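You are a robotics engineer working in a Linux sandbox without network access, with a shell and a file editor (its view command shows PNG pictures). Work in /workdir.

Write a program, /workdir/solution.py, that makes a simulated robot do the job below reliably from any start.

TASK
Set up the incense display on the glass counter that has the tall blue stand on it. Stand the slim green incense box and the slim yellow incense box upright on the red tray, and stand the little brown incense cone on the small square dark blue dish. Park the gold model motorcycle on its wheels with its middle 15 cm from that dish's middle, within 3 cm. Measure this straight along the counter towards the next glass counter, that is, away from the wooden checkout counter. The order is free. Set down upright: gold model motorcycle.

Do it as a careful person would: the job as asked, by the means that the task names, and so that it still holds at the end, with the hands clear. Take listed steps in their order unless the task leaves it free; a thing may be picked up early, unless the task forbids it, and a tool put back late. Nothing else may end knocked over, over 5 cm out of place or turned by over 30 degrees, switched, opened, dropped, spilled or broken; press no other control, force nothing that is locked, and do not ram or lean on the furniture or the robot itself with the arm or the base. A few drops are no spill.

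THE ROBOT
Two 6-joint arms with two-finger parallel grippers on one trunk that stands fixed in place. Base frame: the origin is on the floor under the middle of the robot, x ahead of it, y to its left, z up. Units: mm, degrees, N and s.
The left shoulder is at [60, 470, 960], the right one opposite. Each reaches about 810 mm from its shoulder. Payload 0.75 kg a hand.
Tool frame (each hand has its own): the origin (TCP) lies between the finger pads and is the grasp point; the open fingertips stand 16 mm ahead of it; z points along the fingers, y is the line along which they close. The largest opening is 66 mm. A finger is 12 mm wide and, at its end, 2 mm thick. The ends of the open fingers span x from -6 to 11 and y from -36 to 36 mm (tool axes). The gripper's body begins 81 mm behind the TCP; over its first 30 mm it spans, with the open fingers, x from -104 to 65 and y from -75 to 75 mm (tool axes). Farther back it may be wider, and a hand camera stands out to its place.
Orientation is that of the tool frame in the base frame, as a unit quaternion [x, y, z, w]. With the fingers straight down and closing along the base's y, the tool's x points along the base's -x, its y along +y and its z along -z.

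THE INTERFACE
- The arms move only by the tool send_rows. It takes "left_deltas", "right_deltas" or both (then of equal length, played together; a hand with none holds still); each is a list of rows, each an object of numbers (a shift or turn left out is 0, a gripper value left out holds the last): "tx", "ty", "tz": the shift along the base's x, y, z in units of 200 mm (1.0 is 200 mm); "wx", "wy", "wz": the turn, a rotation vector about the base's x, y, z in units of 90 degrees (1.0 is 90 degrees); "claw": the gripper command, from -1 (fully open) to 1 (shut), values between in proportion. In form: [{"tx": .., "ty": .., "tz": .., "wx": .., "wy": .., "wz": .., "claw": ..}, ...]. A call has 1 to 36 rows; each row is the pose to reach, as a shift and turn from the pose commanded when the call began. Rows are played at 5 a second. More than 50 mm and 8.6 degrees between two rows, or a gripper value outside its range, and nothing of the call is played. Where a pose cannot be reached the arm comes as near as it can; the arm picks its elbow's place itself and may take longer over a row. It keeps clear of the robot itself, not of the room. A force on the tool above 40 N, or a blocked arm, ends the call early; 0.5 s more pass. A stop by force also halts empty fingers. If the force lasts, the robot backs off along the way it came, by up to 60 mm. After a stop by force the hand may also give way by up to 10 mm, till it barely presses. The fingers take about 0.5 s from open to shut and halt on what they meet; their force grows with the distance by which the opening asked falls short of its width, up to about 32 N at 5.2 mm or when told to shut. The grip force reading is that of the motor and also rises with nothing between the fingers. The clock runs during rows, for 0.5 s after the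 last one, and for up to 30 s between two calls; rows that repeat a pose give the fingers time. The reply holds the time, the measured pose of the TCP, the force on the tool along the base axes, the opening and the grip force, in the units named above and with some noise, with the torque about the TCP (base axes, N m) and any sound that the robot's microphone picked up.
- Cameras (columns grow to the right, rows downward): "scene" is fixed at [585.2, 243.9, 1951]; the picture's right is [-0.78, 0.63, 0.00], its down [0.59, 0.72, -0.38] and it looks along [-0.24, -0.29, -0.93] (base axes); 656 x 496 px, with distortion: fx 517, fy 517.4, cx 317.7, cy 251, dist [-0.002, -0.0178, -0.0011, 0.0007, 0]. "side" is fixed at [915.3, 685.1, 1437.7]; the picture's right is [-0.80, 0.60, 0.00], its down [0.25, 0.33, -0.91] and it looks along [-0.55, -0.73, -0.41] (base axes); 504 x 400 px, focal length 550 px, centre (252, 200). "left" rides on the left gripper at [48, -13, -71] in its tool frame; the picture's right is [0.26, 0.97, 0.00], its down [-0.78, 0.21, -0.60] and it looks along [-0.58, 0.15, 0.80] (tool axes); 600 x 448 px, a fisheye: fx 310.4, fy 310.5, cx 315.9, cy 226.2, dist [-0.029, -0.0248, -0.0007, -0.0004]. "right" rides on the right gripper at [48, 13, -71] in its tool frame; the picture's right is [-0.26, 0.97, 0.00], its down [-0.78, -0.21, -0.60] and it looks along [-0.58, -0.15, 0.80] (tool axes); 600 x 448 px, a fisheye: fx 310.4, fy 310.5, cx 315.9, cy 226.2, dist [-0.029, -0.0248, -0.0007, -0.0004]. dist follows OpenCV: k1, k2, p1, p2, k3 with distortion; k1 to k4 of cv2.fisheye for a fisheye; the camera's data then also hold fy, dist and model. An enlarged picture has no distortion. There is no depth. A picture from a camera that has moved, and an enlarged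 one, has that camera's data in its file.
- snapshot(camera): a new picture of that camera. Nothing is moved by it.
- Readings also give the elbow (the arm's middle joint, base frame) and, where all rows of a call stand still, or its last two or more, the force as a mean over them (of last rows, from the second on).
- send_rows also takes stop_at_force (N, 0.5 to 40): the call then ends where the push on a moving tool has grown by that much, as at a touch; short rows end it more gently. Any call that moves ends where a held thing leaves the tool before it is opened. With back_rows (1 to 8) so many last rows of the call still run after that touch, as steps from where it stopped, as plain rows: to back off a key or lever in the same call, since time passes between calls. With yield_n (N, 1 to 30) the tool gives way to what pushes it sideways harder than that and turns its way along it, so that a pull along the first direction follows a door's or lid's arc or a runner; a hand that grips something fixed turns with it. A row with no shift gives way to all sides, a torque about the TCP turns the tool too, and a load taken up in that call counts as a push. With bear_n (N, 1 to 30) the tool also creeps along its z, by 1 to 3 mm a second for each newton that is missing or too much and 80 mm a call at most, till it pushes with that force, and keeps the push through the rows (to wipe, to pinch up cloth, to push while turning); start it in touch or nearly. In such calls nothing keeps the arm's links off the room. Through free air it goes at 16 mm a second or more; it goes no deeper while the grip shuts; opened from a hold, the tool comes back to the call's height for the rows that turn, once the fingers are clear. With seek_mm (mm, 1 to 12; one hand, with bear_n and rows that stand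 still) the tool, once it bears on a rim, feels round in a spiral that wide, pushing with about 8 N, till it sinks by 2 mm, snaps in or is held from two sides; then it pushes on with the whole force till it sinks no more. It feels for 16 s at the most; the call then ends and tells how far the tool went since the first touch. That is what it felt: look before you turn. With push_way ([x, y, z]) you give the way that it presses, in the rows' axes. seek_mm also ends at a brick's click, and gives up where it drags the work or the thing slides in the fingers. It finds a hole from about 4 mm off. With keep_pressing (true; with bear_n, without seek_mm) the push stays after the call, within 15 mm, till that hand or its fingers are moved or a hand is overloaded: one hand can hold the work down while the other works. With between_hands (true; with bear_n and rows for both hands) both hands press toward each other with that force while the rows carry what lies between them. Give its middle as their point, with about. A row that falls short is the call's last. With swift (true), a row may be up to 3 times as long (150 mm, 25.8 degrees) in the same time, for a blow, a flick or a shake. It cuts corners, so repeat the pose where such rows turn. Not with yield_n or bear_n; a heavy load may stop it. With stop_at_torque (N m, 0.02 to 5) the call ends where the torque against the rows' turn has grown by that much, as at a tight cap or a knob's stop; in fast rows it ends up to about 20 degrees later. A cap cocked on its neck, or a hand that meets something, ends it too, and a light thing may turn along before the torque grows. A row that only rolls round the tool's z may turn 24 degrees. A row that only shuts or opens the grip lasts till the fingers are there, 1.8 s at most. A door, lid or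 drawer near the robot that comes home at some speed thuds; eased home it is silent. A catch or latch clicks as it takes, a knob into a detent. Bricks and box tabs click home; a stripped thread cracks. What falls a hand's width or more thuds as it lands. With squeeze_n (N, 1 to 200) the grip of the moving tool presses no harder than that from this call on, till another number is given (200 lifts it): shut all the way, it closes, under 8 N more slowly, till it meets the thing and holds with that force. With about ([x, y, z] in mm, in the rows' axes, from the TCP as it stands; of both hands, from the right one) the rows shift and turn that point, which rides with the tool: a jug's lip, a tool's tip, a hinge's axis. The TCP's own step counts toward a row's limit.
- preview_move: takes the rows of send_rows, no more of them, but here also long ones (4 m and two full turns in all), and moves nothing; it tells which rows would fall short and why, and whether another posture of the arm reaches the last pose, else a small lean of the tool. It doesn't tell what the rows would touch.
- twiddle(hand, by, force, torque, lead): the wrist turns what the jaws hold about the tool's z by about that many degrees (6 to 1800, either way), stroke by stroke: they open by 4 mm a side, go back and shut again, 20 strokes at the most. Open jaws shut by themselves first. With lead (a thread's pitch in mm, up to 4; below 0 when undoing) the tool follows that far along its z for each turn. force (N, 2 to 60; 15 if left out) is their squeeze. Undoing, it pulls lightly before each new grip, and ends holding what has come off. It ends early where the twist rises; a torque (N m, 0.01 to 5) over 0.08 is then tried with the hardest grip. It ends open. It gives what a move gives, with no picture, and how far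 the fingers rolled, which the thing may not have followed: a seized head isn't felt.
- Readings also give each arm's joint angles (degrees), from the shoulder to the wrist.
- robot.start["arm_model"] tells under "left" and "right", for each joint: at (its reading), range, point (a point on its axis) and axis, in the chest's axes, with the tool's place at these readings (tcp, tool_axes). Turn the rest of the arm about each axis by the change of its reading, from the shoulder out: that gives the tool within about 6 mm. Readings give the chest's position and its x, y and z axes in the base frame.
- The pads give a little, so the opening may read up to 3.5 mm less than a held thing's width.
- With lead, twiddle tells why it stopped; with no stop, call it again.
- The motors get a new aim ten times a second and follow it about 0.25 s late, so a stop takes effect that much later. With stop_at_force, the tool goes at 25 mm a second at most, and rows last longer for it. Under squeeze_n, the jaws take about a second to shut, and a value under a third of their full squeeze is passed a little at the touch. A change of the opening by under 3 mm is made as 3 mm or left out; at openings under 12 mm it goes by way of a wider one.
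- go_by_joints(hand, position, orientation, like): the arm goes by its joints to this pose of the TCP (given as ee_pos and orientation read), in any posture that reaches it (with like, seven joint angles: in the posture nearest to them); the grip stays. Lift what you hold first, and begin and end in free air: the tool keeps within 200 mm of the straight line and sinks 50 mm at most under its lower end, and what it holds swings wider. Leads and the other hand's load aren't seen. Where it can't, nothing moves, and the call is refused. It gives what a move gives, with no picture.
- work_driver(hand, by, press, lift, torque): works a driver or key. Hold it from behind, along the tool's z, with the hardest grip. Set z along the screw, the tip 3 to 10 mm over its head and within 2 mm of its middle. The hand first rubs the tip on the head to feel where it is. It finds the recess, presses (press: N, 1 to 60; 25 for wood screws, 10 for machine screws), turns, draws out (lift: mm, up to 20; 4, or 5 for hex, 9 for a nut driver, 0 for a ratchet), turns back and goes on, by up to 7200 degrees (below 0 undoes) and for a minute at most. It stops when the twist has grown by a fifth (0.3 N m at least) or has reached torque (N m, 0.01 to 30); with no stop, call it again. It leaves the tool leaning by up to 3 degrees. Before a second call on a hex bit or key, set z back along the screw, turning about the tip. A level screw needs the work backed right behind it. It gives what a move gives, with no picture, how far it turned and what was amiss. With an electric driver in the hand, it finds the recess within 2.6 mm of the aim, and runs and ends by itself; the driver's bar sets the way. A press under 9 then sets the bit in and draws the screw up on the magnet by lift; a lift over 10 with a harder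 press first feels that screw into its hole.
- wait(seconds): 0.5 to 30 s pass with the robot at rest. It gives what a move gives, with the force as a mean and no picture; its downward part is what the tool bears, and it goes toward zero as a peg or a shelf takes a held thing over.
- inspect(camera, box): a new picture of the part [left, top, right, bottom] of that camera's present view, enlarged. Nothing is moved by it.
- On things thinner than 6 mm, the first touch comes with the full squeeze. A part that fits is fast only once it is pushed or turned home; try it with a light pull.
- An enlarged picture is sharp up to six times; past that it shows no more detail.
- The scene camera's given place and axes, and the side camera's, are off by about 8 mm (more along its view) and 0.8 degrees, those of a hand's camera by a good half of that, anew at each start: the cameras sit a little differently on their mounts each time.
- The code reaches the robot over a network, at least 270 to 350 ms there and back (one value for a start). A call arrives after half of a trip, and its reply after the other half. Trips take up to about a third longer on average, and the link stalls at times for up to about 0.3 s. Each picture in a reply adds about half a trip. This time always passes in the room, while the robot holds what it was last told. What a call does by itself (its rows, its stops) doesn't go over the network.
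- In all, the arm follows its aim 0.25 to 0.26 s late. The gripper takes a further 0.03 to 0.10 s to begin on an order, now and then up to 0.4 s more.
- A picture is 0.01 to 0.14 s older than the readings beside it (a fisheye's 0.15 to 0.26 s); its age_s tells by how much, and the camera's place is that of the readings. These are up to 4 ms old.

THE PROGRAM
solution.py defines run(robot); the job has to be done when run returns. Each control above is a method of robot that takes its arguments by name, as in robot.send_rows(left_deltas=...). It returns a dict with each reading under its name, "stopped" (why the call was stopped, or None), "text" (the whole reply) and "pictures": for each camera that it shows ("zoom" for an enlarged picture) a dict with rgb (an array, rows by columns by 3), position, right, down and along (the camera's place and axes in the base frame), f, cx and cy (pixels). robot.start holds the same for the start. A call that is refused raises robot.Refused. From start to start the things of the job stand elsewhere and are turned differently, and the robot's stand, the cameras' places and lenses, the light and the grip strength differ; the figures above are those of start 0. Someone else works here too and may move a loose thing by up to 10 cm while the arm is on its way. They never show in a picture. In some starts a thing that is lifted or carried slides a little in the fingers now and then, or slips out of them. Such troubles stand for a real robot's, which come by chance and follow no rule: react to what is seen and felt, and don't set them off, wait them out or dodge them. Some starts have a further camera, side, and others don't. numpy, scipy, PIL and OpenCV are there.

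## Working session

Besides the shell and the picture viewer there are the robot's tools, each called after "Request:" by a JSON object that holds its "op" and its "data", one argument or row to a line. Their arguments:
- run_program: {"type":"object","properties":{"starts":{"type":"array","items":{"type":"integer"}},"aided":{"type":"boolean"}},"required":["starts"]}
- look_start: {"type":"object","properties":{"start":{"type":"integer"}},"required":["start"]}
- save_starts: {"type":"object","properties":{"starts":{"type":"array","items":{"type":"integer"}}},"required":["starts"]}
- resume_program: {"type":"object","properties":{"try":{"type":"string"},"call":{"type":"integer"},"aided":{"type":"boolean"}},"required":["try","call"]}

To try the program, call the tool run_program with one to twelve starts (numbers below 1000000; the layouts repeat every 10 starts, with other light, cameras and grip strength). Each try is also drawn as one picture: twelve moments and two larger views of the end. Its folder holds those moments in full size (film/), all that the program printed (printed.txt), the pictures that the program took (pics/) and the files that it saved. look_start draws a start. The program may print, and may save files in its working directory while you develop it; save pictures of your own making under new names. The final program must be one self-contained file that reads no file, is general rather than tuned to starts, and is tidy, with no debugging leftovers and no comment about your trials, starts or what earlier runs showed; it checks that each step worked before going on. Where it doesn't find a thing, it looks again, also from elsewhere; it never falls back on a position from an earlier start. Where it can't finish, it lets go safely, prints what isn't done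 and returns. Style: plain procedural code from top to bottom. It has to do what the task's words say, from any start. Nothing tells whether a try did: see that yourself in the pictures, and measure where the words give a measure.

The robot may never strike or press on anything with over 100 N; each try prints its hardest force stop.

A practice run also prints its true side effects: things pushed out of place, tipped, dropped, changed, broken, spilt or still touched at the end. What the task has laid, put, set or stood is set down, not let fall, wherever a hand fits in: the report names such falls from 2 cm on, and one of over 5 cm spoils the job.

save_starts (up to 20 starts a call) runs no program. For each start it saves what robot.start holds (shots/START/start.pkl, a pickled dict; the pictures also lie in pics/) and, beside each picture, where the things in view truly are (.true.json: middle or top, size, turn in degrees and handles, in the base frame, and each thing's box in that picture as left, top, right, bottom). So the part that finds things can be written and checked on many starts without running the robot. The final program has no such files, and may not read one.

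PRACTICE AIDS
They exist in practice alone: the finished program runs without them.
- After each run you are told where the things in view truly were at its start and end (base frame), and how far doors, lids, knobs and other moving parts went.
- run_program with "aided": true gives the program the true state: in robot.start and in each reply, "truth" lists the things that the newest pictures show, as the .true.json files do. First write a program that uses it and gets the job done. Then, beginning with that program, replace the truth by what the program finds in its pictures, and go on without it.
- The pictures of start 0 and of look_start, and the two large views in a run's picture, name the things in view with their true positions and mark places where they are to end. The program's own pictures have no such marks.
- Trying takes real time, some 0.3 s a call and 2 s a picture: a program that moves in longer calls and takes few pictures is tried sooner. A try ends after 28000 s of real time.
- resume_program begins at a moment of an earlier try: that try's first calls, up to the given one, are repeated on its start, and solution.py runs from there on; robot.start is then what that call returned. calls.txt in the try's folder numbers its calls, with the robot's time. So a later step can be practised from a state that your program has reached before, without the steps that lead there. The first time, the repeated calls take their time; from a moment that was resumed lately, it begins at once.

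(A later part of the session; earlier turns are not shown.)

```bash
cd /workdir && cat src/p5*.py src/p6*.py
```

```text
# ---------------------------------------------------------------- planning

GRASP = {   # the point held (thing's frame), its depth in the fingers, the opening around it, the squeeze, the best tilt
    "green box": ((0, 0, 102), 8, 66, 8, 30),
    "yellow box": ((0, 0, 102), 8, 66, 8, 30),
    "cone": ((0, 0, 7), 15, 40, 6, 15),
    "motorcycle": ((0, 0, 52), 8, 62, 25, 12),
}
BLOCKS = {name: [bounds(name)] for name in THINGS}
BLOCKS["motorcycle"] = [((-107, -19, 0), (0, 19, 68)), ((0, -19, 0), (109, 19, 78)), ((-30, -14, 0), (55, 14, 107))]
STAND_OFF = 120.0       # the hand comes and goes along its fingers over this distance
LIFT = 32.0             # things are carried this high, so that a slip does no harm
HOPELESS = 200.0        # the cost from which on a move isn't made


def obstacles(world, names):
    """The blocks of these things, as poses of their middles and half sizes."""
    return [(pose_of(world, name) @ frame(np.add(low, high) / 2), np.subtract(high, low) / 2)
            for name in names if name in world["pose"] and not world["holder"][name] for low, high in BLOCKS[name]]


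def furniture(world):
    """The counter, and the goods that may stand on it on either side of the things of the job."""
    standing = [name for name in world["pose"] if not world["holder"][name]]
    world["left end"] = max([world.get("left end", -np.inf)] + [pose_of(world, name)[1, 3] + 80 for name in standing])
    left = max(world["left end"], pose_of(world, "dish")[1, 3] + PARKING[1] + 60) if "dish" in standing else world["left end"]
    spans = [((200, -2000, 0), (1000, 2000, GLASS)), ((200, left, 0), (1000, 2000, GLASS + 72))]
    if "stand" in standing:
        spans.append(((300, -2000, 0), (1000, pose_of(world, "stand")[1, 3] - 100, GLASS + 400)))
    return [(frame(np.add(low, high) / 2), np.subtract(high, low) / 2) for low, high in spans]


def clearance(centres, radii, blocks):
    """The smallest gap between some spheres and some blocks."""
    gap = np.full(centres.shape[:-2], 100.0)
    for pose, half in blocks:
        beyond = abs((centres - pose[:3, 3]) @ pose[:3, :3]) - half
        distance = np.sqrt((np.maximum(beyond, 0) ** 2).sum(-1)) + np.minimum(beyond.max(-1), 0)
        gap = np.minimum(gap, (distance - radii).min(-1))
    return gap


def thing_spheres(name, pose):
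    """Spheres that fill a thing."""
    grids = [block(*(np.linspace(a + 8, b - 8, int((b - a) / 30) + 2) for a, b in zip(low, high)))
             for low, high in BLOCKS[name]]
    return carry(pose, np.vstack(grids)), 8.0


def crowding(gap, wanted=25.0):
    return (np.maximum(wanted - gap, 0) / 7) ** 2 + HOPELESS * (gap < 0) + 10 * np.maximum(-gap, 0)


def strain(q):
    """The cost of a posture near or beyond the joints' limits."""
    margin = np.minimum(q - JOINT_RANGE[0], JOINT_RANGE[1] - q).min(-1) / DEG
    return (np.maximum(15 - margin, 0) / 5) ** 2 + HOPELESS * (margin < 0) + 0.5 * q[..., 3] ** 2


def backed(pose, distance):
    return pose @ frame(np.multiply.outer(distance, [0, 0, -1.0]))


def raised(pose, height):
    return frame(np.multiply.outer(height, [0, 0, 1.0])) @ pose


def visit_cost(world, hand, name, tools, things, stand_off):
    """What it costs to hold a thing with each tool pose, to lift it, and to come or go empty.

    Also gives the spheres that the hand then sweeps.
    """
    stops = np.stack([backed(tools, share * stand_off) for share in (0, 0.4, 1)] + [raised(tools, LIFT)], 1)
    q = joints_for(world, hand, stops, 1)
    cost = strain(q).max(1)
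    fit = cost < HOPELESS
    centres, radii = arm_spheres(hand, true_links(world, hand, q[fit])[0], stops[fit], GRASP[name][2])
    fingers = 2 * len(FINGER_SPHERES)
    counter, *goods = furniture(world)
    others = goods + obstacles(world, [other for other in ("stand",) + LOOSE if other != name])
    ground = [counter] + obstacles(world, ("tray", "dish"))
    tips = np.isin(np.arange(len(radii)) % len(FINGER_SPHERES), (0, 1)) & (np.arange(len(radii)) < fingers)
    own = carry(invert(things[fit]), centres[:, 0, fingers:])
    own_blocks = [(frame(np.add(low, high) / 2), np.subtract(high, low) / 2) for low, high in BLOCKS[name]]
    cost[fit] += crowding(clearance(centres, radii, others).min(1))
    cost[fit] += crowding(clearance(centres[..., ~tips, :], radii[~tips], ground).min(1), 15)
    cost[fit] += crowding(clearance(own, radii[fingers:], own_blocks), 15)
    cost[fit] += crowding(clearance(*thing_spheres(name, things[fit]), others), 35)
    swept = np.full((len(tools), 4 * len(radii), 3), 1e4)
    swept[fit] = centres.reshape(len(centres), 4 * len(radii), 3)
    return cost, (swept, np.tile(radii, 4))


def grasps(name, pose):
    """Poses of the tool, in the thing's frame, that take it as it stands; and how awkward each is."""
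    point, depth, _, _, best_tilt = GRASP[name]
    faces = max(SYMMETRY[name], 2)
    headings = np.arctan2(pose[1, 0], pose[0, 0]) + np.arange(faces) * 2 * np.pi / faces
    heading, tilt = np.array(list(itertools.product(headings, np.arange(0, 66, 6) * DEG))).T
    tools = tool_pose(carry(pose, np.array([point])), heading, tilt) @ frame((-5.5, 0, -depth))
    return invert(pose) @ tools, ((tilt / DEG - best_tilt) / 20) ** 2


def goals(world, name):
    """Poses in which a thing would stand where it belongs, and how undesirable each is."""
    yaws = np.arange(0, 360, 15) * DEG
    if name in BOXES:
        spots = carry(pose_of(world, "tray"), block(np.linspace(-86, 86, 9), np.linspace(-41, 41, 5), [FLOOR]))
        costs = (np.maximum(55 - margin_inside(world, "tray", spots), 0) / 12) ** 2
    else:
        spots = pose_of(world, "dish")[None, :3, 3] + ([0, 0, FLOOR] if name == "cone" else [*PARKING, 0])
        costs = np.zeros(1)
    spots[:, 2] = GLASS + (0 if name == "motorcycle" else FLOOR)
    poses = (frame(spots)[:, None] @ spin(2, yaws)).reshape(-1, 4, 4)
    costs = np.repeat(costs, len(yaws))
    if name == "motorcycle":
        costs += 20 * np.sin(yaws) ** 2 - np.cos(yaws) * pose_of(world, name)[0, 0] + 1 + crowding(clearance(*thing_spheres(name, poses), obstacles(world, ("tray", "dish"))))
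    return poses, costs


def best_placing(world, hand, name, holds, hold_costs, poses, pose_costs):
    """The cheapest pair of a hold and a goal, as (cost, hold, goal); a first box leaves room for the second."""
    i, j = np.indices((len(holds), len(poses))).reshape(2, -1)
    tools = poses[j] @ holds[i]
    near = strain(inverse(hand, tools)) < HOPELESS
    if not near.any():
        return np.inf, None, None
    i, j, tools = i[near], j[near], tools[near]
    cost, (swept, radii) = visit_cost(world, hand, name, tools, poses[j], 0.7 * STAND_OFF)
    cost += pose_costs[j]
    total = cost + hold_costs[i]
    if name in BOXES and not any(in_place(world, other) for other in BOXES if other != name):
        spots, spot = np.unique(poses[j, :3, 3], axis=0, return_inverse=True)
        good = np.concatenate([np.flatnonzero(spot == k)[cost[spot == k].argsort()[:4]] for k in range(len(spots))])
        for k, place in enumerate(spots):
            gap = np.minimum(clearance(swept[good], radii, [(frame(place + [0, 0, 70]), np.array([25, 25, 70]))]),
                             np.linalg.norm(poses[j[good], :3, 3] - place, axis=1) - 60)
            total[spot == k] += min((cost[good] + crowding(gap)).min(), 40)
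    best = total.argmin()
    return total[best], holds[i[best]], poses[j[best]]


def plan_transfer(world, name):
    """The cheapest way to bring a thing to its place, as (cost, hand, hold, goal)."""
    pose = pose_of(world, name)
    holds, awkward = grasps(name, pose)
    plans = [(np.inf, None, None, None)]
    for hand in HANDS:
        cost = awkward + visit_cost(world, hand, name, pose @ holds, np.broadcast_to(pose, holds.shape), STAND_OFF)[0]
        usable = cost < min(HOPELESS, cost.min() + 30)
        if usable.any():
            total, hold, goal = best_placing(world, hand, name, holds[usable], cost[usable], *goals(world, name))
            plans.append((total, hand, hold, goal))
    return min(plans, key=lambda plan: plan[0])


def sweep(hand, start, end, bends, count):
    """Tool poses that swing round the shoulder from start to end, bent aside at three knots."""
    share = np.linspace(0, 1, count)
    ends = np.array([start[:3, 3], end[:3, 3]]) - SHOULDER[hand]
    bearings = np.arctan2(ends[:, 1], ends[:, 0])
    bearing, radius, height = (np.interp(share, [0, 1], v) for v in (bearings, np.hypot(ends[:, 0], ends[:, 1]), ends[:, 2]))
    first, last = spin(2, -bearings) @ np.array([start, end])
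    poses = spin(2, bearing) @ frame(turn=np.outer(share, step_between(first, last)[3:])) @ first
    poses[:, :3, 3] = SHOULDER[hand] + np.c_[radius * np.cos(bearing), radius * np.sin(bearing), height]
    knots = np.array([np.interp(share, [0, 0.2, 0.5, 0.8, 1], row) for row in np.eye(5)[1:4]]).T
    return frame(knots @ bends) @ poses


def route(world, hand, end):
    """Tool poses that lead to end clear of everything, or None; what is held stays low."""
    start, held = true_tool(world, hand), held_by(world, hand)
    blocks = furniture(world) + obstacles(world, THINGS)

    def judge(bends):
        poses = sweep(hand, start, end, bends, 21)
        q = joints_for(world, hand, poses, 1)
        gap = clearance(*arm_spheres(hand, true_links(world, hand, q)[0], poses, world["opening"][hand]), blocks)
        cost = crowding(gap - np.minimum(gap[:, :1], gap[:, -1:]).clip(max=1) + 1, 35) + strain(q)
        if held:
            gap = clearance(*thing_spheres(held, poses @ invert(start) @ pose_of(world, held)), blocks[1:])
            cost += crowding(gap - gap[:, :1].clip(max=1) + 1, 20) + (abs(poses[..., 2, 3] - end[2, 3]) / 10) ** 2 / 4
        length = np.linalg.norm(np.diff(poses[..., :3, 3], axis=1), axis=2).sum(1)
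        return cost.max(1) + cost.mean(1) + length / 100

    random = np.random.default_rng(0)
    best = np.zeros((3, 3))
    for size in (90, 60, 40, 20, 10):
        bends = best + size * (random.normal(size=(60, 1, 3)) + 0.6 * random.normal(size=(60, 3, 3))) * [1, 1, 0.3 if held else 1]
        bends[0] = best
        cost = judge(bends)
        best = bends[cost.argmin()]
    return sweep(hand, start, end, best, 101) if cost.min() < 1.5 * HOPELESS else None


def held_by(world, hand):
    return next((name for name, holder in world["holder"].items() if holder == hand), None)


def in_place(world, name):
    """Whether a thing stands upright where the job wants it."""
    base = "tray" if name in BOXES else "dish"
    if name not in world["pose"] or base not in world["pose"] or world["holder"][name]:
        return False
    pose = pose_of(world, name)
    if pose[2, 2] < 0.98:
        return False
    if name == "motorcycle":
        return np.linalg.norm(pose[:2, 3] - pose_of(world, "dish")[:2, 3] - PARKING) < 17
    foot = SHAPE[name][0][SHAPE[name][0][:, 2] == 0]
    return margin_inside(world, base, carry(pose, foot)).min() > 2


# ---------------------------------------------------------------- moving

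class Setback(Exception):
    """A step didn't work as planned."""


def trailing(q, slack):
    """How far the command has to lead the joints: gravity, and friction on the side of the slack."""
    upper, fore, tool = levers(q)
    load = (upper + fore + 0.4 * tool) / 500
    lead = 0.85 * slack * [0.12, 0.2, 0.48, 0.07, 0.21, 0.15]
    lead[:, 1] += load * (0.85 * slack[:, 1] - 1.4)
    return lead * DEG


def send(world, hand, rows, **options):
    reply = world["robot"].send_rows(**{hand + "_deltas": rows}, **options)
    note_readings(world, reply)
    if reply["stopped"]:
        world["slack"][hand] = np.zeros(6)
        raise Setback(reply["stopped"])


def drive(world, hand, path, pace):
    """Take the arm along a path of joint readings at pace mm a row, easing in and out."""
    path = np.vstack([world["joints"][hand], path])
    poses = forward(frame(SHOULDER[hand]), path)[1]
    steps = step_between(poses[:-1], poses[1:])
    way = np.r_[0, np.cumsum(np.maximum(np.linalg.norm(steps[:, :3], axis=1), 250 * np.linalg.norm(steps[:, 3:], axis=1)))]
    count = int(np.ceil(way[-1] / pace + 1e-6))
    speed = np.minimum(np.minimum(np.arange(count + 2), np.arange(count + 2)[::-1]) + 1, 3.0) if count > 2 else np.ones(count)
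    stations = np.cumsum(speed) / speed.sum() * way[-1]
    targets = np.stack([np.interp(stations, way, column) for column in path.T], 1)
    for first in range(0, len(targets), 34):
        q = np.vstack([targets[first - 1] if first else path[0], targets[first:first + 34]])
        slack = [world["slack"][hand]]
        for step in np.diff(q, axis=0):
            slack.append(np.clip(slack[-1] + np.clip(step / (0.1 * DEG), -1.2, 1.2), -1, 1))
        aims = forward(frame(SHOULDER[hand]), q + trailing(q, np.array(slack)))[1]
        rows = step_between(aims[0], aims[1:]) / np.repeat([200, np.pi / 2], 3)
        world["slack"][hand] = slack[-1]
        send(world, hand, [dict(zip(("tx", "ty", "tz", "wx", "wy", "wz"), map(float, row))) for row in (*rows, rows[-1])])


def go_straight(world, hand, pose, pace=10):
    start = true_tool(world, hand)
    line = nudge(start, np.outer(np.linspace(0.05, 1, 20), step_between(start, pose)))
    drive(world, hand, joints_for(world, hand, line), pace)


def miss(world, hand, pose):
    return step_between(true_tool(world, hand), pose)[:3]


def go_exactly(world, hand, pose, tolerance):
    """Go straight to a pose and correct what the soft joints leave."""
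    for _ in range(5):
        go_straight(world, hand, pose, 8)
        if np.linalg.norm(miss(world, hand, pose)) < tolerance:
            return


def go_round(world, hand, pose):
    poses = route(world, hand, pose)
    if poses is None:
        raise Setback("no clear way")
    drive(world, hand, joints_for(world, hand, poses[1:]), 14 if held_by(world, hand) else 24)


def set_opening(world, hand, opening, squeeze=200):
    send(world, hand, [{"claw": 1 - opening / 33}] * 2, squeeze_n=squeeze)


def resting_pose(hand):
    side = np.sign(SHOULDER[hand][1])
    return tool_pose(SHOULDER[hand] + [115, -40 * side, 200], -20 * DEG * side, 0)


def lookout_pose(hand):
    side = np.sign(SHOULDER[hand][1])
    return tool_pose([230, 190 * side, 1190], 5 * DEG * side, 18 * DEG)


def swing_to(world, hand, pose):
    """Move by the joints, in the free space on the robot's side of the counter."""
    drive(world, hand, np.linspace(world["joints"][hand], inverse(hand, pose), 30)[1:], 24)
```

```bash
cd /workdir && cat src/p7*.py; cat dev/debug_tail.py; cat build.sh; ls dev
```

```text
# ---------------------------------------------------------------- the job

def base_of(name):
    return "tray" if name in BOXES else "dish"


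def all_found(world):
    return len(world["pose"]) == len(THINGS)


def first_look(world):
    """Find the things and calibrate the cameras."""
    for hand in HANDS:
        swing_to(world, hand, resting_pose(hand))
    for camera in ("scene", "side"):
        if camera in world["gains"]:
            survey(world, take(world, camera))
    for hand in HANDS[::-1]:
        views = [make_view(world, hand, world["robot"].start["pictures"][hand]), take(world, hand)]
        swing_to(world, hand, lookout_pose(hand))
        views.append(take(world, hand))
        sight_fingers(world, views)
        survey(world, views[-1])
        swing_to(world, hand, resting_pose(hand))
        survey(world, take(world, hand))


def look_around(world):
    """With both arms at rest, find every thing: from above, from the side, then with the hands' cameras."""
    survey(world, take(world, "scene"))
    if "side" in world["gains"] and not all_found(world):
        survey(world, take(world, "side"))
    for hand in HANDS:
        if not all_found(world):
            swing_to(world, hand, lookout_pose(hand))
            survey(world, take(world, hand))
            swing_to(world, hand, resting_pose(hand))


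def check_target(world, hand, name):
    """Look at a thing that the hand is about to take, and at the things around it."""
    view = take(world, hand)
    state = study(world, view, name)[name]
    if state in ("unclear", "missing") and find_again(world, view, name, state):
        raise Setback("the %s has been moved" % name)


def check_counter(world):
    moved = survey(world, take(world, "scene"))
    if moved:
        raise Setback("moved: " + ", ".join(sorted(moved)))


def check_hold(world, hand, name):
    """Make sure that the thing is still in the hand, and see how it sits there."""
    if world["opening"][hand] < 5:
        raise Setback("the %s isn't in the hand" % name)
    view = take(world, hand)
    doubt(world, name, IN_HAND / 5)
    states = study(world, view, name)
    if states[name] != "seen":
        doubt(world, name, IN_HAND)
        track(world, view, name)
    return view, states


def pick_up(world, hand, name, hold):
    point, _, opening, squeeze, _ = GRASP[name]
    go_round(world, hand, backed(pose_of(world, name) @ hold, STAND_OFF))
    check_target(world, hand, name)
    check_counter(world)
    go_exactly(world, hand, backed(pose_of(world, name) @ hold, 50), 6)
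    check_target(world, hand, name)
    check_counter(world)
    if opening < 66:
        set_opening(world, hand, opening)
    go_exactly(world, hand, backed(pose_of(world, name) @ hold, 10), 3)
    check_target(world, hand, name)
    go_exactly(world, hand, pose_of(world, name) @ hold, 2.5)
    set_opening(world, hand, 0, squeeze)
    pose, tool = pose_of(world, name), true_tool(world, hand)
    pose[:3, 3] -= tool[:3, 1] * (tool[:3, 1] @ (carry(pose, np.array([point]))[0] - tool[:3, 3]))
    set_pose(world, name, pose, IN_HAND / 5, hand)
    if world["opening"][hand] < 5:
        raise Setback("the fingers closed on nothing")
    go_exactly(world, hand, raised(tool, LIFT), 6)
    check_hold(world, hand, name)


def tool_for(world, hand, name, goal):
    """The pose of the tool that brings the held thing to the goal."""
    return goal @ invert(pose_of(world, name)) @ true_tool(world, hand)


def stays_put(world, hand, name):
    """Look at the held thing and at the counter; tells whether everything on it is still where it was."""
    view, states = check_hold(world, hand, name)
    moved = survey(world, take(world, "scene"))
    base = base_of(name)
    if not moved and states.get(base) == "missing":
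        return not find_again(world, view, base, "unclear")
    return not moved


def put_down(world, hand, name):
    base = base_of(name)
    for _ in range(4):
        if base not in world["pose"]:
            break
        hold = tool_for(world, hand, name, np.eye(4))
        cost, _, goal = best_placing(world, hand, name, hold[None], np.zeros(1), *goals(world, name))
        if cost > HOPELESS:
            break
        relative = invert(pose_of(world, base)) @ goal
        go_round(world, hand, raised(goal @ hold, LIFT - FLOOR))
        if not stays_put(world, hand, name):
            continue
        goal = settle(world, name, pose_of(world, base) @ relative)
        go_exactly(world, hand, raised(tool_for(world, hand, name, goal), 9), 3)
        if stays_put(world, hand, name):
            return lower(world, hand, name, goal)
        go_straight(world, hand, raised(true_tool(world, hand), LIFT - 9))
    raise Setback("the place of the %s is out of reach" % name)


def lower(world, hand, name, goal):
    """Set the held thing down on the spot just under it."""
    tool = tool_for(world, hand, name, goal)
    go_straight(world, hand, raised(tool, -2), 3)
    if miss(world, hand, tool)[2] < -3:
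        go_straight(world, hand, tool, 3)
    set_pose(world, name, settle(world, name, pose_of(world, name)), spread((4, 4, 0.3), (0.15, 0.15, 4)))
    doubt(world, base_of(name), spread((1.5, 1.5, 0), (0, 0, 1)))
    set_opening(world, hand, 28 if name == "cone" else GRASP[name][2])
    go_straight(world, hand, raised(true_tool(world, hand), 10), 5)


def withdraw(world, hand):
    """Bring the empty hand back to rest."""
    name = held_by(world, hand)
    if name and world["opening"][hand] < 5:
        forget(world, name)
    elif name:
        goal = settle(world, name, pose_of(world, name))
        go_exactly(world, hand, raised(tool_for(world, hand, name, goal), 9), 3)
        lower(world, hand, name, goal)
    tool = true_tool(world, hand)
    if tool[2, 3] < GLASS + 170:
        go_straight(world, hand, backed(tool, 0.7 * STAND_OFF))
    set_opening(world, hand, 66)
    if not all_found(world):
        survey(world, take(world, "scene"))
    go_round(world, hand, resting_pose(hand))


def next_transfer(world):
    """The first of the things left that can be moved with ease, or else the least troublesome."""
    plans = []
    for name in LOOSE:
        if name in world["pose"] and base_of(name) in world["pose"] and not in_place(world, name):
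            plans.append((*plan_transfer(world, name), name))
    return min(plans, key=lambda plan: plan[0] + 6 * max(LOOSE.index(plan[-1]) - 1, 0), default=(np.inf,) + (None,) * 4)


def run(robot):
    world = new_world(robot)
    first_look(world)
    for _ in range(12):
        look_around(world)
        cost, hand, hold, _, name = next_transfer(world)
        if cost > HOPELESS:
            break
        try:
            pick_up(world, hand, name, hold)
            put_down(world, hand, name)
        except Setback as setback:
            print("Trying again:", setback)
        withdraw(world, hand)
    undone = [name for name in LOOSE if not in_place(world, name)]
    print("Not in place: " + ", ".join(undone) if undone else "The display is set up.")


# ================================================================ DEBUG
import pickle as _pickle, time as _time, traceback as _tb
np.set_printoptions(precision=1, suppress=True, linewidth=200)
_D = {"n": 0, "truth": {}, "t": 0, "calls": [], "pic": 0, "log": None, "save": True}
_KEY = {"incense cone": "cone", "incense dish": "dish", "rolling tray": "tray", "gold motorcycle ornament": "motorcycle", "blue counter display": "stand"}


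def _log(*a):
    print("%4d %6.1f" % (_D["n"], _D["t"]), *a, file=_D["log"], flush=True)


def _pack(reply):
    reply = dict(reply)
    if reply.get("pictures"):
        reply["pictures"] = {c: dict(p, rgb=cv2.imencode(".png", p["rgb"])[1]) for c, p in reply["pictures"].items()}
    return reply


def _note_truth(reply):
    t = reply.get("truth")
    if isinstance(t, dict):
        t = t.get("things", [x for v in t.values() for x in (v.get("things", []) if isinstance(v, dict) else v if isinstance(v, list) else [])])
    if t and reply.get("pictures"):
        _D["truth"] = [x for x in t if "centre" in x]


class _Rec:
    def __init__(self, robot):
        self.robot, self.start, self.Refused = robot, robot.start, robot.Refused
        _note_truth(robot.start)
        _D["calls"].append(("start", {}, _pack(robot.start)))

    def __getattr__(self, key):
        def call(**kw):
            _D["n"] += 1
            reply = getattr(self.robot, key)(**kw)
            _D["t"] = reply.get("time_s", _D["t"])
            _note_truth(reply)
            if _D["save"]:
                _D["calls"].append((key, kw, _pack(reply)))
            if reply.get("stopped"):
                _log("   STOPPED", reply["stopped"])
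            text = reply.get("text", "")
            for line in text.split("\n"):
                if any(w in line.lower() for w in ("sound", "thud", "heard", "short", "click")):
                    _log("   TEXT", line[:200])
            return reply
        return call


def _err(world, name):
    if name not in world["pose"] or not _D["truth"]:
        return ""
    pose = pose_of(world, name)
    height = {"cone": 16, "dish": 4.5, "tray": 9, "motorcycle": 45, "stand": 175}.get(name, 70)
    c = carry(pose, np.array([[0, 0, height]]))[0]
    ts = [t for t in _D["truth"] if _KEY.get(t["name"]) == name or t["name"] == "incense box" and name in BOXES]
    if not ts:
        return ""
    t = min(ts, key=lambda t: np.linalg.norm(c - t["centre"]))
    period = 360 / SYMMETRY[name]
    yaw = (np.degrees(np.arctan2(pose[1, 0], pose[0, 0])) - t["yaw"] - (180 if name == "motorcycle" else 0) + period / 2) % period - period / 2
    return "e%s y%.0f t%.0f/%s" % (c - t["centre"], 0 if name == "cone" else yaw, np.degrees(np.arccos(min(1, pose[2, 2]))), t.get("tilt"))


def _draw(world, view, tag):
    im = (np.clip(view["image"][..., ::-1], 0, 1) ** .75 * 255).astype(np.uint8)
    eye = invert(camera_pose(world, view))
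    items = [(SHAPE[n], eye @ pose_of(world, n), (255, 0, 255)) for n in world["pose"]]
    if view["camera"] in HANDS:
        h = view["camera"]
        items.append((finger_parts(FINGER_TIP, world["opening"][h]), eye @ true_tool(world, h, view["joints"]), (0, 255, 255)))
    for parts, pose, col in items:
        if carry(pose, np.vstack(parts))[:, 2].min() > 0:
            for a in outline(view, parts, pose, 60)[1]:
                cv2.circle(im, (int(a[0] * 16), int(a[1] * 16)), 12, col, -1, cv2.LINE_AA, 4)
    cv2.putText(im, "%d %s" % (_D["n"], tag), (5, 18), 0, .6, (0, 0, 255), 2)
    cv2.imwrite("o%03d_%s.jpg" % (_D["n"], view["camera"]), im, [cv2.IMWRITE_JPEG_QUALITY, 88])


def _wrap(name, before=None, after=None):
    if name not in globals():
        return
    f = globals()[name]

    def g(*a, **k):
        if before:
            before(*a, **k)
        r = f(*a, **k)
        if after:
            after(r, *a, **k)
        return r
    globals()[name] = g


_FITS = {}
_wrap("follow", after=lambda r, world, view, name, *a, **k: _FITS.__setitem__(name, r))


def _after_study(states, world, view, last=None):
    _log("  study", view["camera"])
    for n, s in states.items():
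        f = _FITS.get(n)
        if s != "hidden":
            _log("      %-11s %-7s" % (n, s), "m%.2f v%.2f c%.2f" % (f["match"], f["visible"], f["colour"]) if f else "", _err(world, n), "HELD" if world["holder"].get(n) else "")
    _FITS.clear()
    _draw(world, view, last or "")


def _before_study(world, view, last=None):
    import copy
    _D.setdefault("studies", []).append(dict(n=_D["n"], camera=view["camera"], last=last, truth=_D["truth"],
                                             world=copy.deepcopy({k: v for k, v in world.items() if k != "robot"})))


_wrap("study", before=_before_study, after=_after_study)
_wrap("search", after=lambda r, world, view, name, *a, **k: _log("  search", view["camera"], name, r, pose_of(world, name)[:3, 3] if name in world["pose"] else "", _err(world, name)))
_wrap("sight_fingers", after=lambda r, world, views: _log("  FINGERS", views[0]["camera"], "%.2f" % r["match"], world["error"][SLOT[views[0]["camera"] + " mount"]][:3]))
_wrap("go_exactly", after=lambda r, world, hand, pose, *a, **k: _log("  exactly", hand, pose[:3, 3], "miss", step_between(true_tool(world, hand), pose) / np.repeat([1, DEG], 3)))
_wrap("go_straight", after=lambda r, world, hand, pose, *a, **k: _log("    straight", hand, "miss", step_between(true_tool(world, hand), pose) / np.repeat([1, DEG], 3)))
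_wrap("go_round", after=lambda r, world, hand, pose, *a, **k: _log("  round", hand, pose[:3, 3], "miss", step_between(true_tool(world, hand), pose) / np.repeat([1, DEG], 3), "w%.1f" % world["opening"][hand]))
_wrap("set_opening", after=lambda r, world, hand, *a, **k: _log("  opening", hand, a, world["opening"][hand]))
_wrap("next_transfer", after=lambda r, world, *a, **k: _log("PLAN %.1f" % r[0], r[1], r[-1], "" if r[2] is None else "hold %s" % r[2][:3, 2].round(2)))
for _n in ("pick_up", "put_down", "withdraw", "look_around", "lower"):
    _wrap(_n, before=lambda world, *a, _n=_n, **k: (_log(_n.upper(), *[x for x in a if isinstance(x, (str, bool))]), _D.__setitem__("world", world)))
_run = run


def run(robot):
    _D["log"] = open("log.txt", "w")
    t0 = _time.process_time()
    try:
        _run(_Rec(robot))
    except Exception:
        _tb.print_exc()
        _log(_tb.format_exc())
        print(_tb.format_exc()[-600:])
    finally:
        if _D["save"]:
            _pickle.dump(_D["calls"], open("calls.pkl", "wb"))
        _pickle.dump(_D.get("studies"), open("studies.pkl", "wb"))
        print("calls %d, robot time %.0f, cpu %.0f" % (_D["n"], _D["t"], _time.process_time() - t0))
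#!/bin/bash
# build.sh [clean] : assemble solution.py
cd /workdir
cat src/p[0-9]*.py > solution.py
if [ "$1" != clean ]; then cat dev/debug_tail.py >> solution.py; fi
python3 -c "exec(compile(open('solution.py').read(),'s','exec'),{})" && wc -l solution.py
a1.py
a2.py
carve.py
carve2.py
debug_tail.py
exp_base.py
f1.py
f2.py
f3.py
fit0.py
fr.py
fr2.py
kin.py
lib.py
manh.py
mont.py
rec.py
replay.py
slips.py
summ.py
t1.py
t2.py
t3.py
t4.py
t5.py
t6.py
t_base.py
t_shape.py
u1.py
u2.py
u3.py
u4.py
u5.py
u6.py
```

```bash
cd /workdir && cat dev/rec.py dev/slips.py dev/summ.py dev/replay.py dev/t_base.py dev/u4.py dev/t6.py; ls; ls runs 2>/dev/null | tail -30
```

```text
from t_base import *
from replay import unpack
import copy
def records(run,cams=None):
    calls=pickle.load(open(f'/workdir/runs/{run}/calls.pkl','rb'))
    for r in pickle.load(open(f'/workdir/runs/{run}/studies.pkl','rb')):
        if cams and r['camera'] not in cams: continue
        pics=unpack(calls[r['n']][2])['pictures']
        r['picture']=pics.get(r['camera'],pics.get('zoom')); r['run']=run
        yield r
def view_of(r): return make_view(r['world'],r['camera'],r['picture'])
def runs(*pre): return sorted([d for d in os.listdir('/workdir/runs') if d[:3] in pre],key=lambda d:(d[:3],int(d[9:])))
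from rec import *
for run in runs(*sys.argv[1:]):
    out=[];cur=None
    for r in pickle.load(open(f'/workdir/runs/{run}/studies.pkl','rb')):
        w=r['world']; n=next((n for n,h in w['holder'].items() if h==r['camera']),None)
        if not n: continue
        T=true_tool(w,r['camera']); key={'cone':'incense cone','motorcycle':'gold motorcycle ornament'}.get(n,'incense box')
        ts=[t for t in r['truth'] if t['name']==key]
        if not ts: continue
        t=min(ts,key=lambda t:np.linalg.norm(T[:3,3]-t['centre']))
        if n!=cur: out.append('| '+n[:4]); cur=n
        g=carry(T,np.array([[5.5,0,GRASP[n][1]]]))[0]
        out.append('%d:%.0f/%d'%(r['n'],t['centre'][2]-g[2]+GRASP[n][0][2]-{'cone':16,'motorcycle':45}.get(n,70),t['tilt']))
    print(run[9:],*out)
"""summ.py NNN : one block per run with the notable events"""
import sys,re,os
sys.path.insert(0,'/workdir/dev')
for run in sorted([d for d in os.listdir('/workdir/runs') if d[:3] in sys.argv[1:]],key=lambda d:(d[:3],int(d[9:]))):
    print('==',run); target=''; first=True
    for l in open(f'/workdir/runs/{run}/log.txt'):
        t=re.sub(r' +',' ',l.strip()); p=t.split(' '); t=' '.join([p[0]]+p[2:])
        if 'study' in t: cam=p[-1]
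        if 'PLAN' in t: first=False; target=re.search(r'(left|right) (.*) hold',t); target=target.group(2) if target else 'zzz'
        if any(k in t for k in('STOP','TEXT','Error')) or 'search' in t and (not first or 'False' in t and 'stand' not in t) or 'FINGERS' in t and float(p[4])<.85: print(' ',t[:150])
        elif ('unclear' in t or 'missing' in t) and not first and (target in t or cam=='scene'): print(' ',cam,t[:110])
"""replay.py RUN... : run the present src against the recorded replies (in the run's folder)"""
import sys,os,pickle,glob,cv2
def unpack(r):
    r=dict(r)
    if r.get('pictures'): r['pictures']={c:dict(p,rgb=cv2.imdecode(p['rgb'],1)) for c,p in r['pictures'].items()}
    return r
class Fake:
    class Refused(Exception): pass
    def __init__(s,calls): s.calls=calls; s.i=0; s.start=unpack(calls[0][2])
    def __getattr__(s,k):
        def f(**kw):
            s.i+=1; m,a,r=s.calls[s.i]
            assert m==k and a.get('camera')==kw.get('camera'),('diverged',s.i,m,k)
            return unpack(r)
        return f
if __name__=='__main__':
    for run in sys.argv[1:]:
        src=''.join(open(f).read() for f in sorted(glob.glob('/workdir/src/p[0-9]*.py')))+open('/workdir/dev/debug_tail.py').read()
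        os.chdir('/workdir/runs/'+run); g={}; exec(compile(src,'s','exec'),g); g['_D']['save']=False
        g['run'](Fake(pickle.load(open('calls.pkl','rb'))))
import sys,types,pickle,time,glob,json
sys.path.insert(0,'/workdir/dev')
from lib import load,truth,STARTS
from mont import mont
import os
exec(compile(''.join(open(f).read() for f in sorted(glob.glob('/workdir/src/p[0-9]*.py'))),'core','exec'))
np.set_printoptions(precision=1,suppress=True,linewidth=170)
KEY={'green box':'green','yellow box':'yellow','cone':'cone','dish':'dish','tray':'tray','motorcycle':'bike'}
STAND={0:(590,-470),1:(590,-370),2:(540,-520),3:(590,-470),4:(540,-320),5:(590,-470),6:(540,-620),7:(540,-420),8:(540,-420),9:(540,-420)}
def true_poses(s):
    T=truth(s); o={n:frame([*T[k][:2],935],[0,0,(T[k][2]+(180 if k=='bike' else 0))*DEG]) for n,k in KEY.items() if k in T}
    o['stand']=frame([*STAND[s%10],935]); return o
def drawn(view,items,sc=1):
    im=np.clip(view['image'][...,::-1],0,1)**.75; im=cv2.resize((im*255).astype(np.uint8),None,fx=sc,fy=sc)
    for parts,pose,col in items:
        if carry(pose,np.vstack(parts))[:,2].min()<0: continue
        for a in (outline(view,parts,pose,120)[1]+.5)*sc-.5: cv2.circle(im,(int(a[0]*16),int(a[1]*16)),10,col,-1,cv2.LINE_AA,4)
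    return im
from rec import *
import re
src=''.join(open(f).read() for f in sorted(glob.glob('/workdir/src/p[0-9]*.py')))
alt=sys.argv[1]

S={n:[] for n in THINGS}
for run in runs('008','009'):
    R=list(records(run,('scene',)))
    for r in (R[1],R[len(R)//2],R[-1]):
        w=r['world']; w['last seen']={}; v=view_of(r)
        if any(w['holder'].values()): continue
        for n in THINGS:
            if n not in w['pose'] or run[-1]=='1' and n=='motorcycle': continue
            T=pose_of(w,n); w2=copy.deepcopy(w); del w2['pose'][n]
            t0=time.time(); c=sorted(candidates(w2,v,n),key=lambda f:-merit(f))
            E=[np.linalg.norm(middle(n,camera_pose(w,v)@f['pose'])-middle(n,T))<(70 if n=='stand' else 25) for f in c]
            g=max([merit(f) for f,e in zip(c,E) if e],default=0); b=max([merit(f) for f,e in zip(c,E) if not e],default=0)
            S[n].append((g,b,time.time()-t0))
np.set_printoptions(precision=2)
for n,a in S.items():
    a=np.array(a); print('%-11s'%n,len(a),'good',np.sort(a[:,0])[:6],'bad',np.sort(a[:,1])[-4:],'t %.1f'%a[:,2].mean())
from t_base import *
def setup(s):
    d=load(s); w=new_world(types.SimpleNamespace(start=d)); T=true_poses(s)
    for n in T: set_pose(w,n,T[n],spread(.4,.1))
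    for h in HANDS: w['joints'][h]=inverse(h,resting_pose(h))
    return w
def ht(T): return '%4.0f/%2.0f'%(np.arctan2(-T[0,1],T[1,1])/DEG,np.arccos(-T[2,2])/DEG)
if __name__=='__main__':
  for h in HANDS: print(inverse(h,resting_pose(h))/DEG,inverse(h,lookout_pose(h))/DEG)
  for s in range(10):
    w=setup(s); print('layout',s)
    for k in range(5):
        t0=time.time(); c,h,hold,goal,n=next_transfer(w); t1=time.time()
        if c>HOPELESS: break
        a=pose_of(w,n)@hold; b=goal@hold; R=[]
        for T,hd in ((backed(a,STAND_OFF),None),(raised(b,LIFT-4),h),(resting_pose(h),None)):
            if hd: w['joints'][h]=joints_for(w,h,a); set_pose(w,n,pose_of(w,n),IN_HAND,h); w['joints'][h]=joints_for(w,h,raised(a,LIFT))
            r=route(w,h,T); R.append('None' if r is None else '%.0f/%.0f'%(np.linalg.norm(np.diff(r[:,:3,3],axis=0),axis=1).sum(),r[:,2,3].max()-max(r[0,2,3],r[-1,2,3])))
            w['joints'][h]=joints_for(w,h,T)
            if hd: set_pose(w,n,goal,spread(.4,.1)); w['joints'][h]=joints_for(w,h,backed(b,84))
        print('  %-11s %5s cost %5.1f'%(n,h,c),ht(a),ht(b),goal[:2,3],joints_for(w,h,b)[1:5]/DEG,R,'%.1fs %.1fs'%(t1-t0,time.time()-t1))
    if not all(in_place(w,n) for n in LOOSE): print('  UNDONE',c)
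build.sh
dev
pics
runs
shots
solution.py
src
src_v1
start0
v
002_start0
004_start0
004_start2
005_start0
005_start13
006_start2
007_start0
007_start16
007_start3
008_start0
009_start1
009_start2
009_start3
009_start4
009_start5
009_start6
009_start7
009_start8
009_start9
010_start1
010_start12
010_start14
010_start15
010_start17
010_start18
010_start19
010_start6
```

```bash
cd /workdir/dev && python3 slips.py 008 009 010; grep -n "HELD" ../runs/010_start14/log.txt ../runs/010_start15/log.txt | head -40
```

```text
0 | yell 32:-2/0 34:-3/0 37:-4/0 | gree 55:-2/0 57:-2/0 60:-3/0 | cone 79:1/0 81:2/3 84:0/3 | moto 103:2/1 105:1/3 108:1/1
1 | yell 26:-2/1 28:-0/1 31:-2/0 | gree 106:1/2 108:2/1 111:4/0 | cone 139:-1/1 141:-1/4 145:-1/3
2 | gree 26:0/1 28:-1/1 31:-1/0 | yell 60:1/0 62:1/0 66:2/1 | cone 100:1/0 102:1/4 105:1/5 | moto 124:2/1 126:-5/1 129:-6/2
3 | gree 35:-2/1 37:1/1 40:-1/0 | yell 68:-1/1 70:3/1 74:-0/1 | cone 93:-1/1 95:-2/2 98:-2/4 | moto 157:-0/1 159:0/0 162:-1/1
4 | yell 26:-2/1 28:-5/2 32:-2/1 | gree 61:1/1 64:-0/2 67:1/1 | cone 85:2/0 87:3/0 90:1/1 | moto 109:2/1 111:2/5 114:2/1
5 | gree 26:1/0 28:2/0 32:-1/2 | yell 50:1/0 52:4/1 56:1/0 | cone 89:-2/5 91:-0/5 94:-2/4 | moto 129:1/0 132:-4/2 135:-5/0
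6
7 | yell 26:2/3 28:2/2 31:4/2 | gree 49:-1/1 51:0/1 55:-0/0 | cone 74:0/0 77:-1/0 80:-0/1 | moto 99:0/1 101:-0/1 105:-1/1
8 | gree 38:3/2 40:2/1 43:3/0 | yell 60:1/1 62:1/1 65:0/0 | cone 83:3/0 85:6/1 88:3/6 | moto 107:1/1 109:1/3 112:0/1
9 | gree 25:-2/1 27:-3/0 34:-2/1 | yell 51:-1/2 53:-1/2 56:-1/2 | cone 81:-1/0 83:2/2 87:1/4 | moto 106:-0/1 108:1/1 111:-1/3
1 | yell 32:-0/0 34:2/0 37:1/0 | gree 57:0/1 59:1/0 62:0/0 | cone 107:4/1 109:4/1 112:2/0 | moto 133:2/1 135:2/0 138:2/1
6 | yell 39:1/0 41:3/1 44:2/0 | gree 72:3/0 74:3/1 77:1/0 | cone 107:1/0 109:1/1 113:2/1 | moto 142:3/0 144:4/5 148:4/6
12 | gree 41:1/0 43:-1/0 48:-1/0 | yell 76:3/0 78:2/1 82:3/0 | cone 112:1/0 114:-0/1 117:-0/0 | moto 146:-16/1 148:-17/0 155:-16/0
14 | yell 32:0/1 34:-1/2 38:-0/1 | gree 58:1/1 60:-32/19 65:-31/26 | cone 100:2/0 102:3/1 106:1/1 | moto 141:2/0 143:2/1 147:1/1
15 | gree 32:-23/0 34:-21/12 37:-23/6 40:-22/10 | cone 76:-0/1 79:-1/1 83:0/1 | moto 104:1/1 106:1/0 109:1/0
17 | yell 32:2/1 34:-0/1 38:1/1 | gree 58:-4/0 60:-5/1 64:-4/0 | cone 85:-0/0 88:-0/0 91:-0/1 | moto 112:1/1 114:1/0 118:0/1
18 | gree 32:-2/1 34:-3/0 37:-1/1 | yell 57:2/0 59:4/0 62:2/0 | cone 83:1/0 85:2/0 88:1/1 | moto 110:2/1 112:2/0 116:0/0
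19 | gree 32:-0/0 34:-1/1 39:-1/0 | yell 61:-1/1 63:-1/1 68:-1/0 | cone 90:1/0 92:3/1 95:2/0 | moto 117:-0/0 119:1/1 123:-0/1
../runs/010_start14/log.txt:89:  32   53.6       yellow box  seen    m1.00 v0.43 c0.98 e[ 2.4  1.  -0.2] y-0 t1/1 HELD
../runs/010_start14/log.txt:94:  34   61.2       yellow box  seen    m0.97 v0.43 c0.88 e[2.  0.5 1.7] y0 t1/2 HELD
../runs/010_start14/log.txt:107:  38   65.6       yellow box  seen    m0.83 v0.44 c0.82 e[2.2 1.2 1.4] y-0 t1/1 HELD
../runs/010_start14/log.txt:179:  58  107.3       green box   seen    m1.00 v0.44 c1.00 e[ 2.8  0.8 -0.8] y0 t1/1 HELD
../runs/010_start14/log.txt:183:  60  116.1       green box   unclear m0.39 v0.44 c0.64 e[21.8  0.9 31.9] y1 t1/19 HELD
../runs/010_start14/log.txt:194:  65  122.3       green box   seen    m0.66 v0.51 c0.98 e[19.1 -0.8 -3.4] y-0 t3/26 HELD
../runs/010_start14/log.txt:286: 100  186.2       cone        seen    m0.65 v0.60 c0.34 e[2.2 1.2 0.5] y0 t0/0 HELD
../runs/010_start14/log.txt:291: 102  190.9       cone        seen    m0.56 v0.62 c0.32 e[ 1.6 -0.1  1.1] y0 t0/1 HELD
../runs/010_start14/log.txt:302: 106  194.8       cone        seen    m0.66 v0.62 c0.24 e[0.9 0.3 1. ] y0 t0/1 HELD
../runs/010_start14/log.txt:386: 141  255.5       motorcycle  seen    m0.79 v0.55 c0.92 e[0.6 0.3 1.3] y0 t1/0 HELD
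../runs/010_start14/log.txt:392: 143  259.9       motorcycle  seen    m0.82 v0.56 c0.92 e[0.4 1.1 2.1] y-1 t0/1 HELD
../runs/010_start14/log.txt:405: 147  263.8       motorcycle  seen    m0.76 v0.56 c0.94 e[0.5 0.9 2.8] y0 t0/1 HELD
../runs/010_start15/log.txt:90:  32   60.7       green box   seen    m0.68 v0.47 c0.73 e[-3.  -1.1 24.3] y-1 t0/0 HELD
../runs/010_start15/log.txt:95:  34   67.9       green box   unclear m0.36 v0.44 c0.76 e[ 7.1  6.2 23.2] y-0 t1/12 HELD
../runs/010_start15/log.txt:105:  37   74.0       green box   seen    m0.66 v0.43 c0.77 e[ 0.9 -2.4 27.5] y0 t2/6 HELD
../runs/010_start15/log.txt:116:  40   80.7       green box   unclear m0.39 v0.41 c0.83 e[ 5.5 -1.7 26.3] y1 t0/10 HELD
../runs/010_start15/log.txt:248:  76  155.9       cone        seen    m0.81 v0.53 c0.62 e[-0.1 -0.7  0.2] y0 t1/1 HELD
../runs/010_start15/log.txt:254:  79  166.3       cone        seen    m0.91 v0.53 c0.77 e[ 1.   1.8 -0.3] y0 t2/1 HELD
../runs/010_start15/log.txt:266:  83  171.3       cone        seen    m0.88 v0.53 c0.76 e[ 1.1  2.  -0.6] y0 t0/1 HELD
../runs/010_start15/log.txt:333: 104  213.2       motorcycle  seen    m0.79 v0.57 c0.91 e[0.4 0.8 1. ] y-0 t1/1 HELD
../runs/010_start15/log.txt:339: 106  217.7       motorcycle  seen    m0.83 v0.56 c0.90 e[1.  1.  1.3] y-0 t0/0 HELD
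../runs/010_start15/log.txt:352: 109  221.4       motorcycle  seen    m0.83 v0.58 c0.90 e[-0.2  1.3  1.6] y0 t0/0 HELD
```

```bash
cd /workdir && cat runs/010_start14/log.txt | sed -n 60,200p | cut -c1-150 | grep -v -E "stand|dish|motorcy|cone" | head -90; ls runs/010_start14 | head -80 | tr '\n' ' '
```

```text
  24   42.8     straight right miss [ 0.4 -0.8  2.1  0.  -0.1 -0.1]
  24   42.8   exactly right [ 274.7 -113.2 1075.5] miss [ 0.4 -0.8  2.1  0.  -0.1 -0.1]
  25   42.8   study right
  25   42.8       tray        seen    m0.97 v0.81 c0.97 e[3.4 0.8 0.1] y0 t0/0 
  25   42.8       yellow box  seen    m0.95 v0.77 c0.97 e[ 3.6  0.8 -0.2] y-1 t0/0 
  26   42.8   study scene
  26   42.8       tray        seen    m0.95 v1.00 c0.99 e[3.2 0.9 0.1] y0 t0/0 
  26   42.8       green box   seen    m0.84 v1.00 c1.00 e[4.2 1.2 0.1] y-0 t0/0 
  26   42.8       yellow box  seen    m0.94 v1.00 c0.99 e[ 3.6  0.9 -0.2] y-1 t0/0 
  27   46.4     straight right miss [-0.3  0.5 -1.9 -0.4 -0.3 -0. ]
  27   46.4   exactly right [ 305.7 -121.2 1051.8] miss [-0.3  0.5 -1.9 -0.4 -0.3 -0. ]
  28   46.4   study right
  28   46.4       tray        seen    m0.98 v0.75 c0.97 e[3.3 0.9 0.1] y0 t0/0 
  28   46.4       yellow box  seen    m0.98 v0.75 c0.99 e[ 3.5  0.9 -0.3] y-1 t0/0 
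  29   48.5     straight right miss [ 0.8  0.2 -2.  -0.4  0.2  0.4]
  29   48.5   exactly right [ 313.4 -123.3 1045.9] miss [ 0.8  0.2 -2.  -0.4  0.2  0.4]
  30   51.5   opening right (0, 8) 39.4
  31   53.6     straight right miss [-0.9 -1.7  2.9  0.5 -0.1 -0.3]
  31   53.6   exactly right [ 313.2 -123.5 1077.7] miss [-0.9 -1.7  2.9  0.5 -0.1 -0.3]
  32   53.6   study right
  32   53.6       tray        seen    m0.95 v0.79 c0.97 e[3.1 0.9 0.1] y0 t0/0 
  32   53.6       yellow box  seen    m1.00 v0.43 c0.98 e[ 2.4  1.  -0.2] y-0 t1/1 HELD
  32   53.6 PUT_DOWN right yellow box
  33   61.2   round right [ 553.    10.  1077.7] miss [ 0.9  0.1 -1.2 -0.4 -0.7 -0.1] w39.4
  34   61.2   study right
  34   61.2       yellow box  seen    m0.97 v0.43 c0.88 e[2.  0.5 1.7] y0 t1/2 HELD
  35   61.2   study scene
  35   61.2       tray        seen    m0.95 v0.77 c0.98 e[2.5 1.3 0.1] y0 t0/0 
  35   61.2       green box   seen    m0.80 v1.00 c1.00 e[3.4 1.6 0.1] y-0 t0/0 
  36   64.4     straight right miss [-1.1 -0.1  3.5  0.1 -0.5  0.1]
  37   65.6     straight right miss [-1.   1.4  0.4  0.3 -0.1  0.2]
  37   65.6   exactly right [ 552.2   10.2 1058. ] miss [-1.   1.4  0.4  0.3 -0.1  0.2]
  38   65.6   study right
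  38   65.6       yellow box  seen    m0.83 v0.44 c0.82 e[2.2 1.2 1.4] y-0 t1/1 HELD
  39   65.6   study scene
  39   65.6       tray        seen    m0.95 v0.77 c0.98 e[2.2 1.1 0.1] y0 t0/0 
  39   65.6       green box   seen    m0.80 v1.00 c1.00 e[3.2 1.4 0.1] y-0 t0/0 
  39   65.6 LOWER right yellow box
  40   69.1     straight right miss [ 1.1 -0.2 -3.3  0.   0.2 -0. ]
  41   71.3   opening right (66,) 66.0
  42   72.7     straight right miss [ 0.2 -1.3  1.7 -0.1  0.3 -0.4]
  42   72.7 WITHDRAW right
  43   75.9     straight right miss [ 0.2  0.6 -3.2 -0.2  0.1  0.1]
  44   77.1   opening right (66,) 66.0
  45   83.9   round right [ 175. -430. 1160.] miss [ 1.6 -0.  -3.2 -0.6  0.3  0.1] w66.0
  45   83.9 LOOK_AROUND
  46   83.9   study scene
  46   83.9       tray        seen    m0.95 v1.00 c0.99  
  46   83.9       green box   seen    m0.81 v1.00 c1.00 e[2.1 1.1 0.1] y-0 t0/0 
  46   83.9       yellow box  seen    m0.86 v1.00 c0.85 e[ 2.3  1.2 -0. ] y0 t0/0 
  46   83.9 PLAN 1.2 right green box hold [-0.   0.7 -0.7]
  46   83.9 PICK_UP right green box
  47   91.6   round right [ 318.2  -47.1 1126.8] miss [-1.3  1.5  1.5  0.6  0.1  0.1] w66.0
  48   91.6   study right
  48   91.6       tray        seen    m0.96 v0.35 c0.97 e[1.1 0.1 0.1] y0 t0/0 
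  48   91.6       yellow box  seen    m0.72 v1.00 c0.75 e[2.1 1.2 0. ] y-0 t0/0 
  48   91.6       green box   seen    m1.00 v0.83 c0.99 e[2.2 0.7 0. ] y-0 t0/0 
  49   91.6   study scene
  49   91.6       tray        seen    m0.94 v1.00 c1.00 e[1.  0.2 0.1] y0 t0/0 
  49   91.6       green box   seen    m0.81 v1.00 c1.00 e[2.1 0.8 0. ] y-0 t0/0 
  49   91.6       yellow box  seen    m0.90 v1.00 c0.85 e[2.2 1.1 0. ] y-0 t0/0 
  50   96.2     straight right miss [ 1.2 -1.2 -1.7  0.2 -0.  -0.3]
  50   96.2   exactly right [ 322.1    4.4 1079.9] miss [ 1.2 -1.2 -1.7  0.2 -0.  -0.3]
  51   96.2   study right
  51   96.2       yellow box  seen    m0.58 v0.44 c0.79 e[ 2.1  1.1 -0. ] y0 t0/0 
  51   96.2       green box   seen    m0.95 v0.79 c0.99 e[2.1 0.6 0. ] y-0 t0/0 
  52   96.2   study scene
  52   96.2       tray        seen    m0.95 v1.00 c0.99 e[0.8 0.2 0.1] y0 t0/0 
  52   96.2       green box   seen    m0.81 v1.00 c1.00 e[2.  0.7 0. ] y-0 t0/0 
  52   96.2       yellow box  seen    m0.89 v1.00 c0.85 e[ 2.1  1.1 -0. ] y0 t0/0 
  53  100.1     straight right miss [ 0.   1.4  0.7 -0.1 -0.2 -0. ]
  53  100.1   exactly right [ 324.3   33.9 1053.1] miss [ 0.   1.4  0.7 -0.1 -0.2 -0. ]
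  54  100.1   study right
  54  100.1       yellow box  seen    m0.76 v0.31 c0.83 e[ 2.1  1.1 -0. ] y0 t0/0 
  54  100.1       green box   seen    m1.00 v0.79 c0.99 e[ 2.   0.6 -0. ] y-0 t0/0 
  55  102.2     straight right miss [-0.8  0.2  1.4 -0.3  0.   0.3]
  55  102.2   exactly right [ 324.8   41.2 1046.4] miss [-0.8  0.2  1.4 -0.3  0.   0.3]
  56  105.2   opening right (0, 8) 39.4
  57  107.3     straight right miss [ 0.   0.1  4.1  0.8 -0.6  0.2]
  57  107.3   exactly right [ 326.4   43.  1078. ] miss [ 0.   0.1  4.1  0.8 -0.6  0.2]
  58  107.3   study right
  58  107.3       yellow box  seen    m0.77 v0.37 c0.89 e[2.1 1.1 0. ] y0 t0/0 
  58  107.3       green box   seen    m1.00 v0.44 c1.00 e[ 2.8  0.8 -0.8] y0 t1/1 HELD
  58  107.3 PUT_DOWN right green box
  59  116.1   round right [ 569.6 -117.4 1078. ] miss [ 0.6 -1.2 -4.5  0.7  0.3 -0.1] w39.4
  60  116.1   study right
  60  116.1       green box   unclear m0.39 v0.44 c0.64 e[21.8  0.9 31.9] y1 t1/19 HELD
  61  116.1   study scene
  61  116.1       tray        unclear m0.02 v0.70 c0.75 e[-42.3   5.    0.1] y-12 t0/0 
  61  116.1       yellow box  missing m0.06 v1.00 c0.43 e[-28.  13.   0.] y-12 t0/0 
calls.pkl calls.txt film film.png log.txt o003_scene.jpg o009_side.jpg o012_right.jpg o014_right.jpg o017_left.jpg o019_left.jpg o020_scene.jpg o022_right.jpg o023_scene.jpg o025_right.jpg o026_scene.jpg o028_right.jpg o032_right.jpg o034_right.jpg o035_scene.jpg o038_right.jpg o039_scene.jpg o046_scene.jpg o048_right.jpg o049_scene.jpg o051_right.jpg o052_scene.jpg o054_right.jpg o058_right.jpg o060_right.jpg o061_scene.jpg o065_right.jpg o066_scene.jpg o077_scene.jpg o079_side.jpg o081_left.jpg o084_right.jpg o087_left.jpg o088_scene.jpg o091_left.jpg o092_scene.jpg o096_left.jpg o100_left.jpg o102_left.jpg o103_scene.jpg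 o106_left.jpg o107_scene.jpg o114_scene.jpg o117_scene.jpg o119_side.jpg o121_left.jpg o124_right.jpg o127_left.jpg o128_scene.jpg o131_left.jpg o132_scene.jpg o137_left.jpg o141_left.jpg o143_left.jpg o144_scene.jpg o147_left.jpg o148_scene.jpg o155_scene.jpg o158_scene.jpg o160_side.jpg o162_left.jpg o165_right.jpg pics printed.txt solution.py studies.pkl 
```

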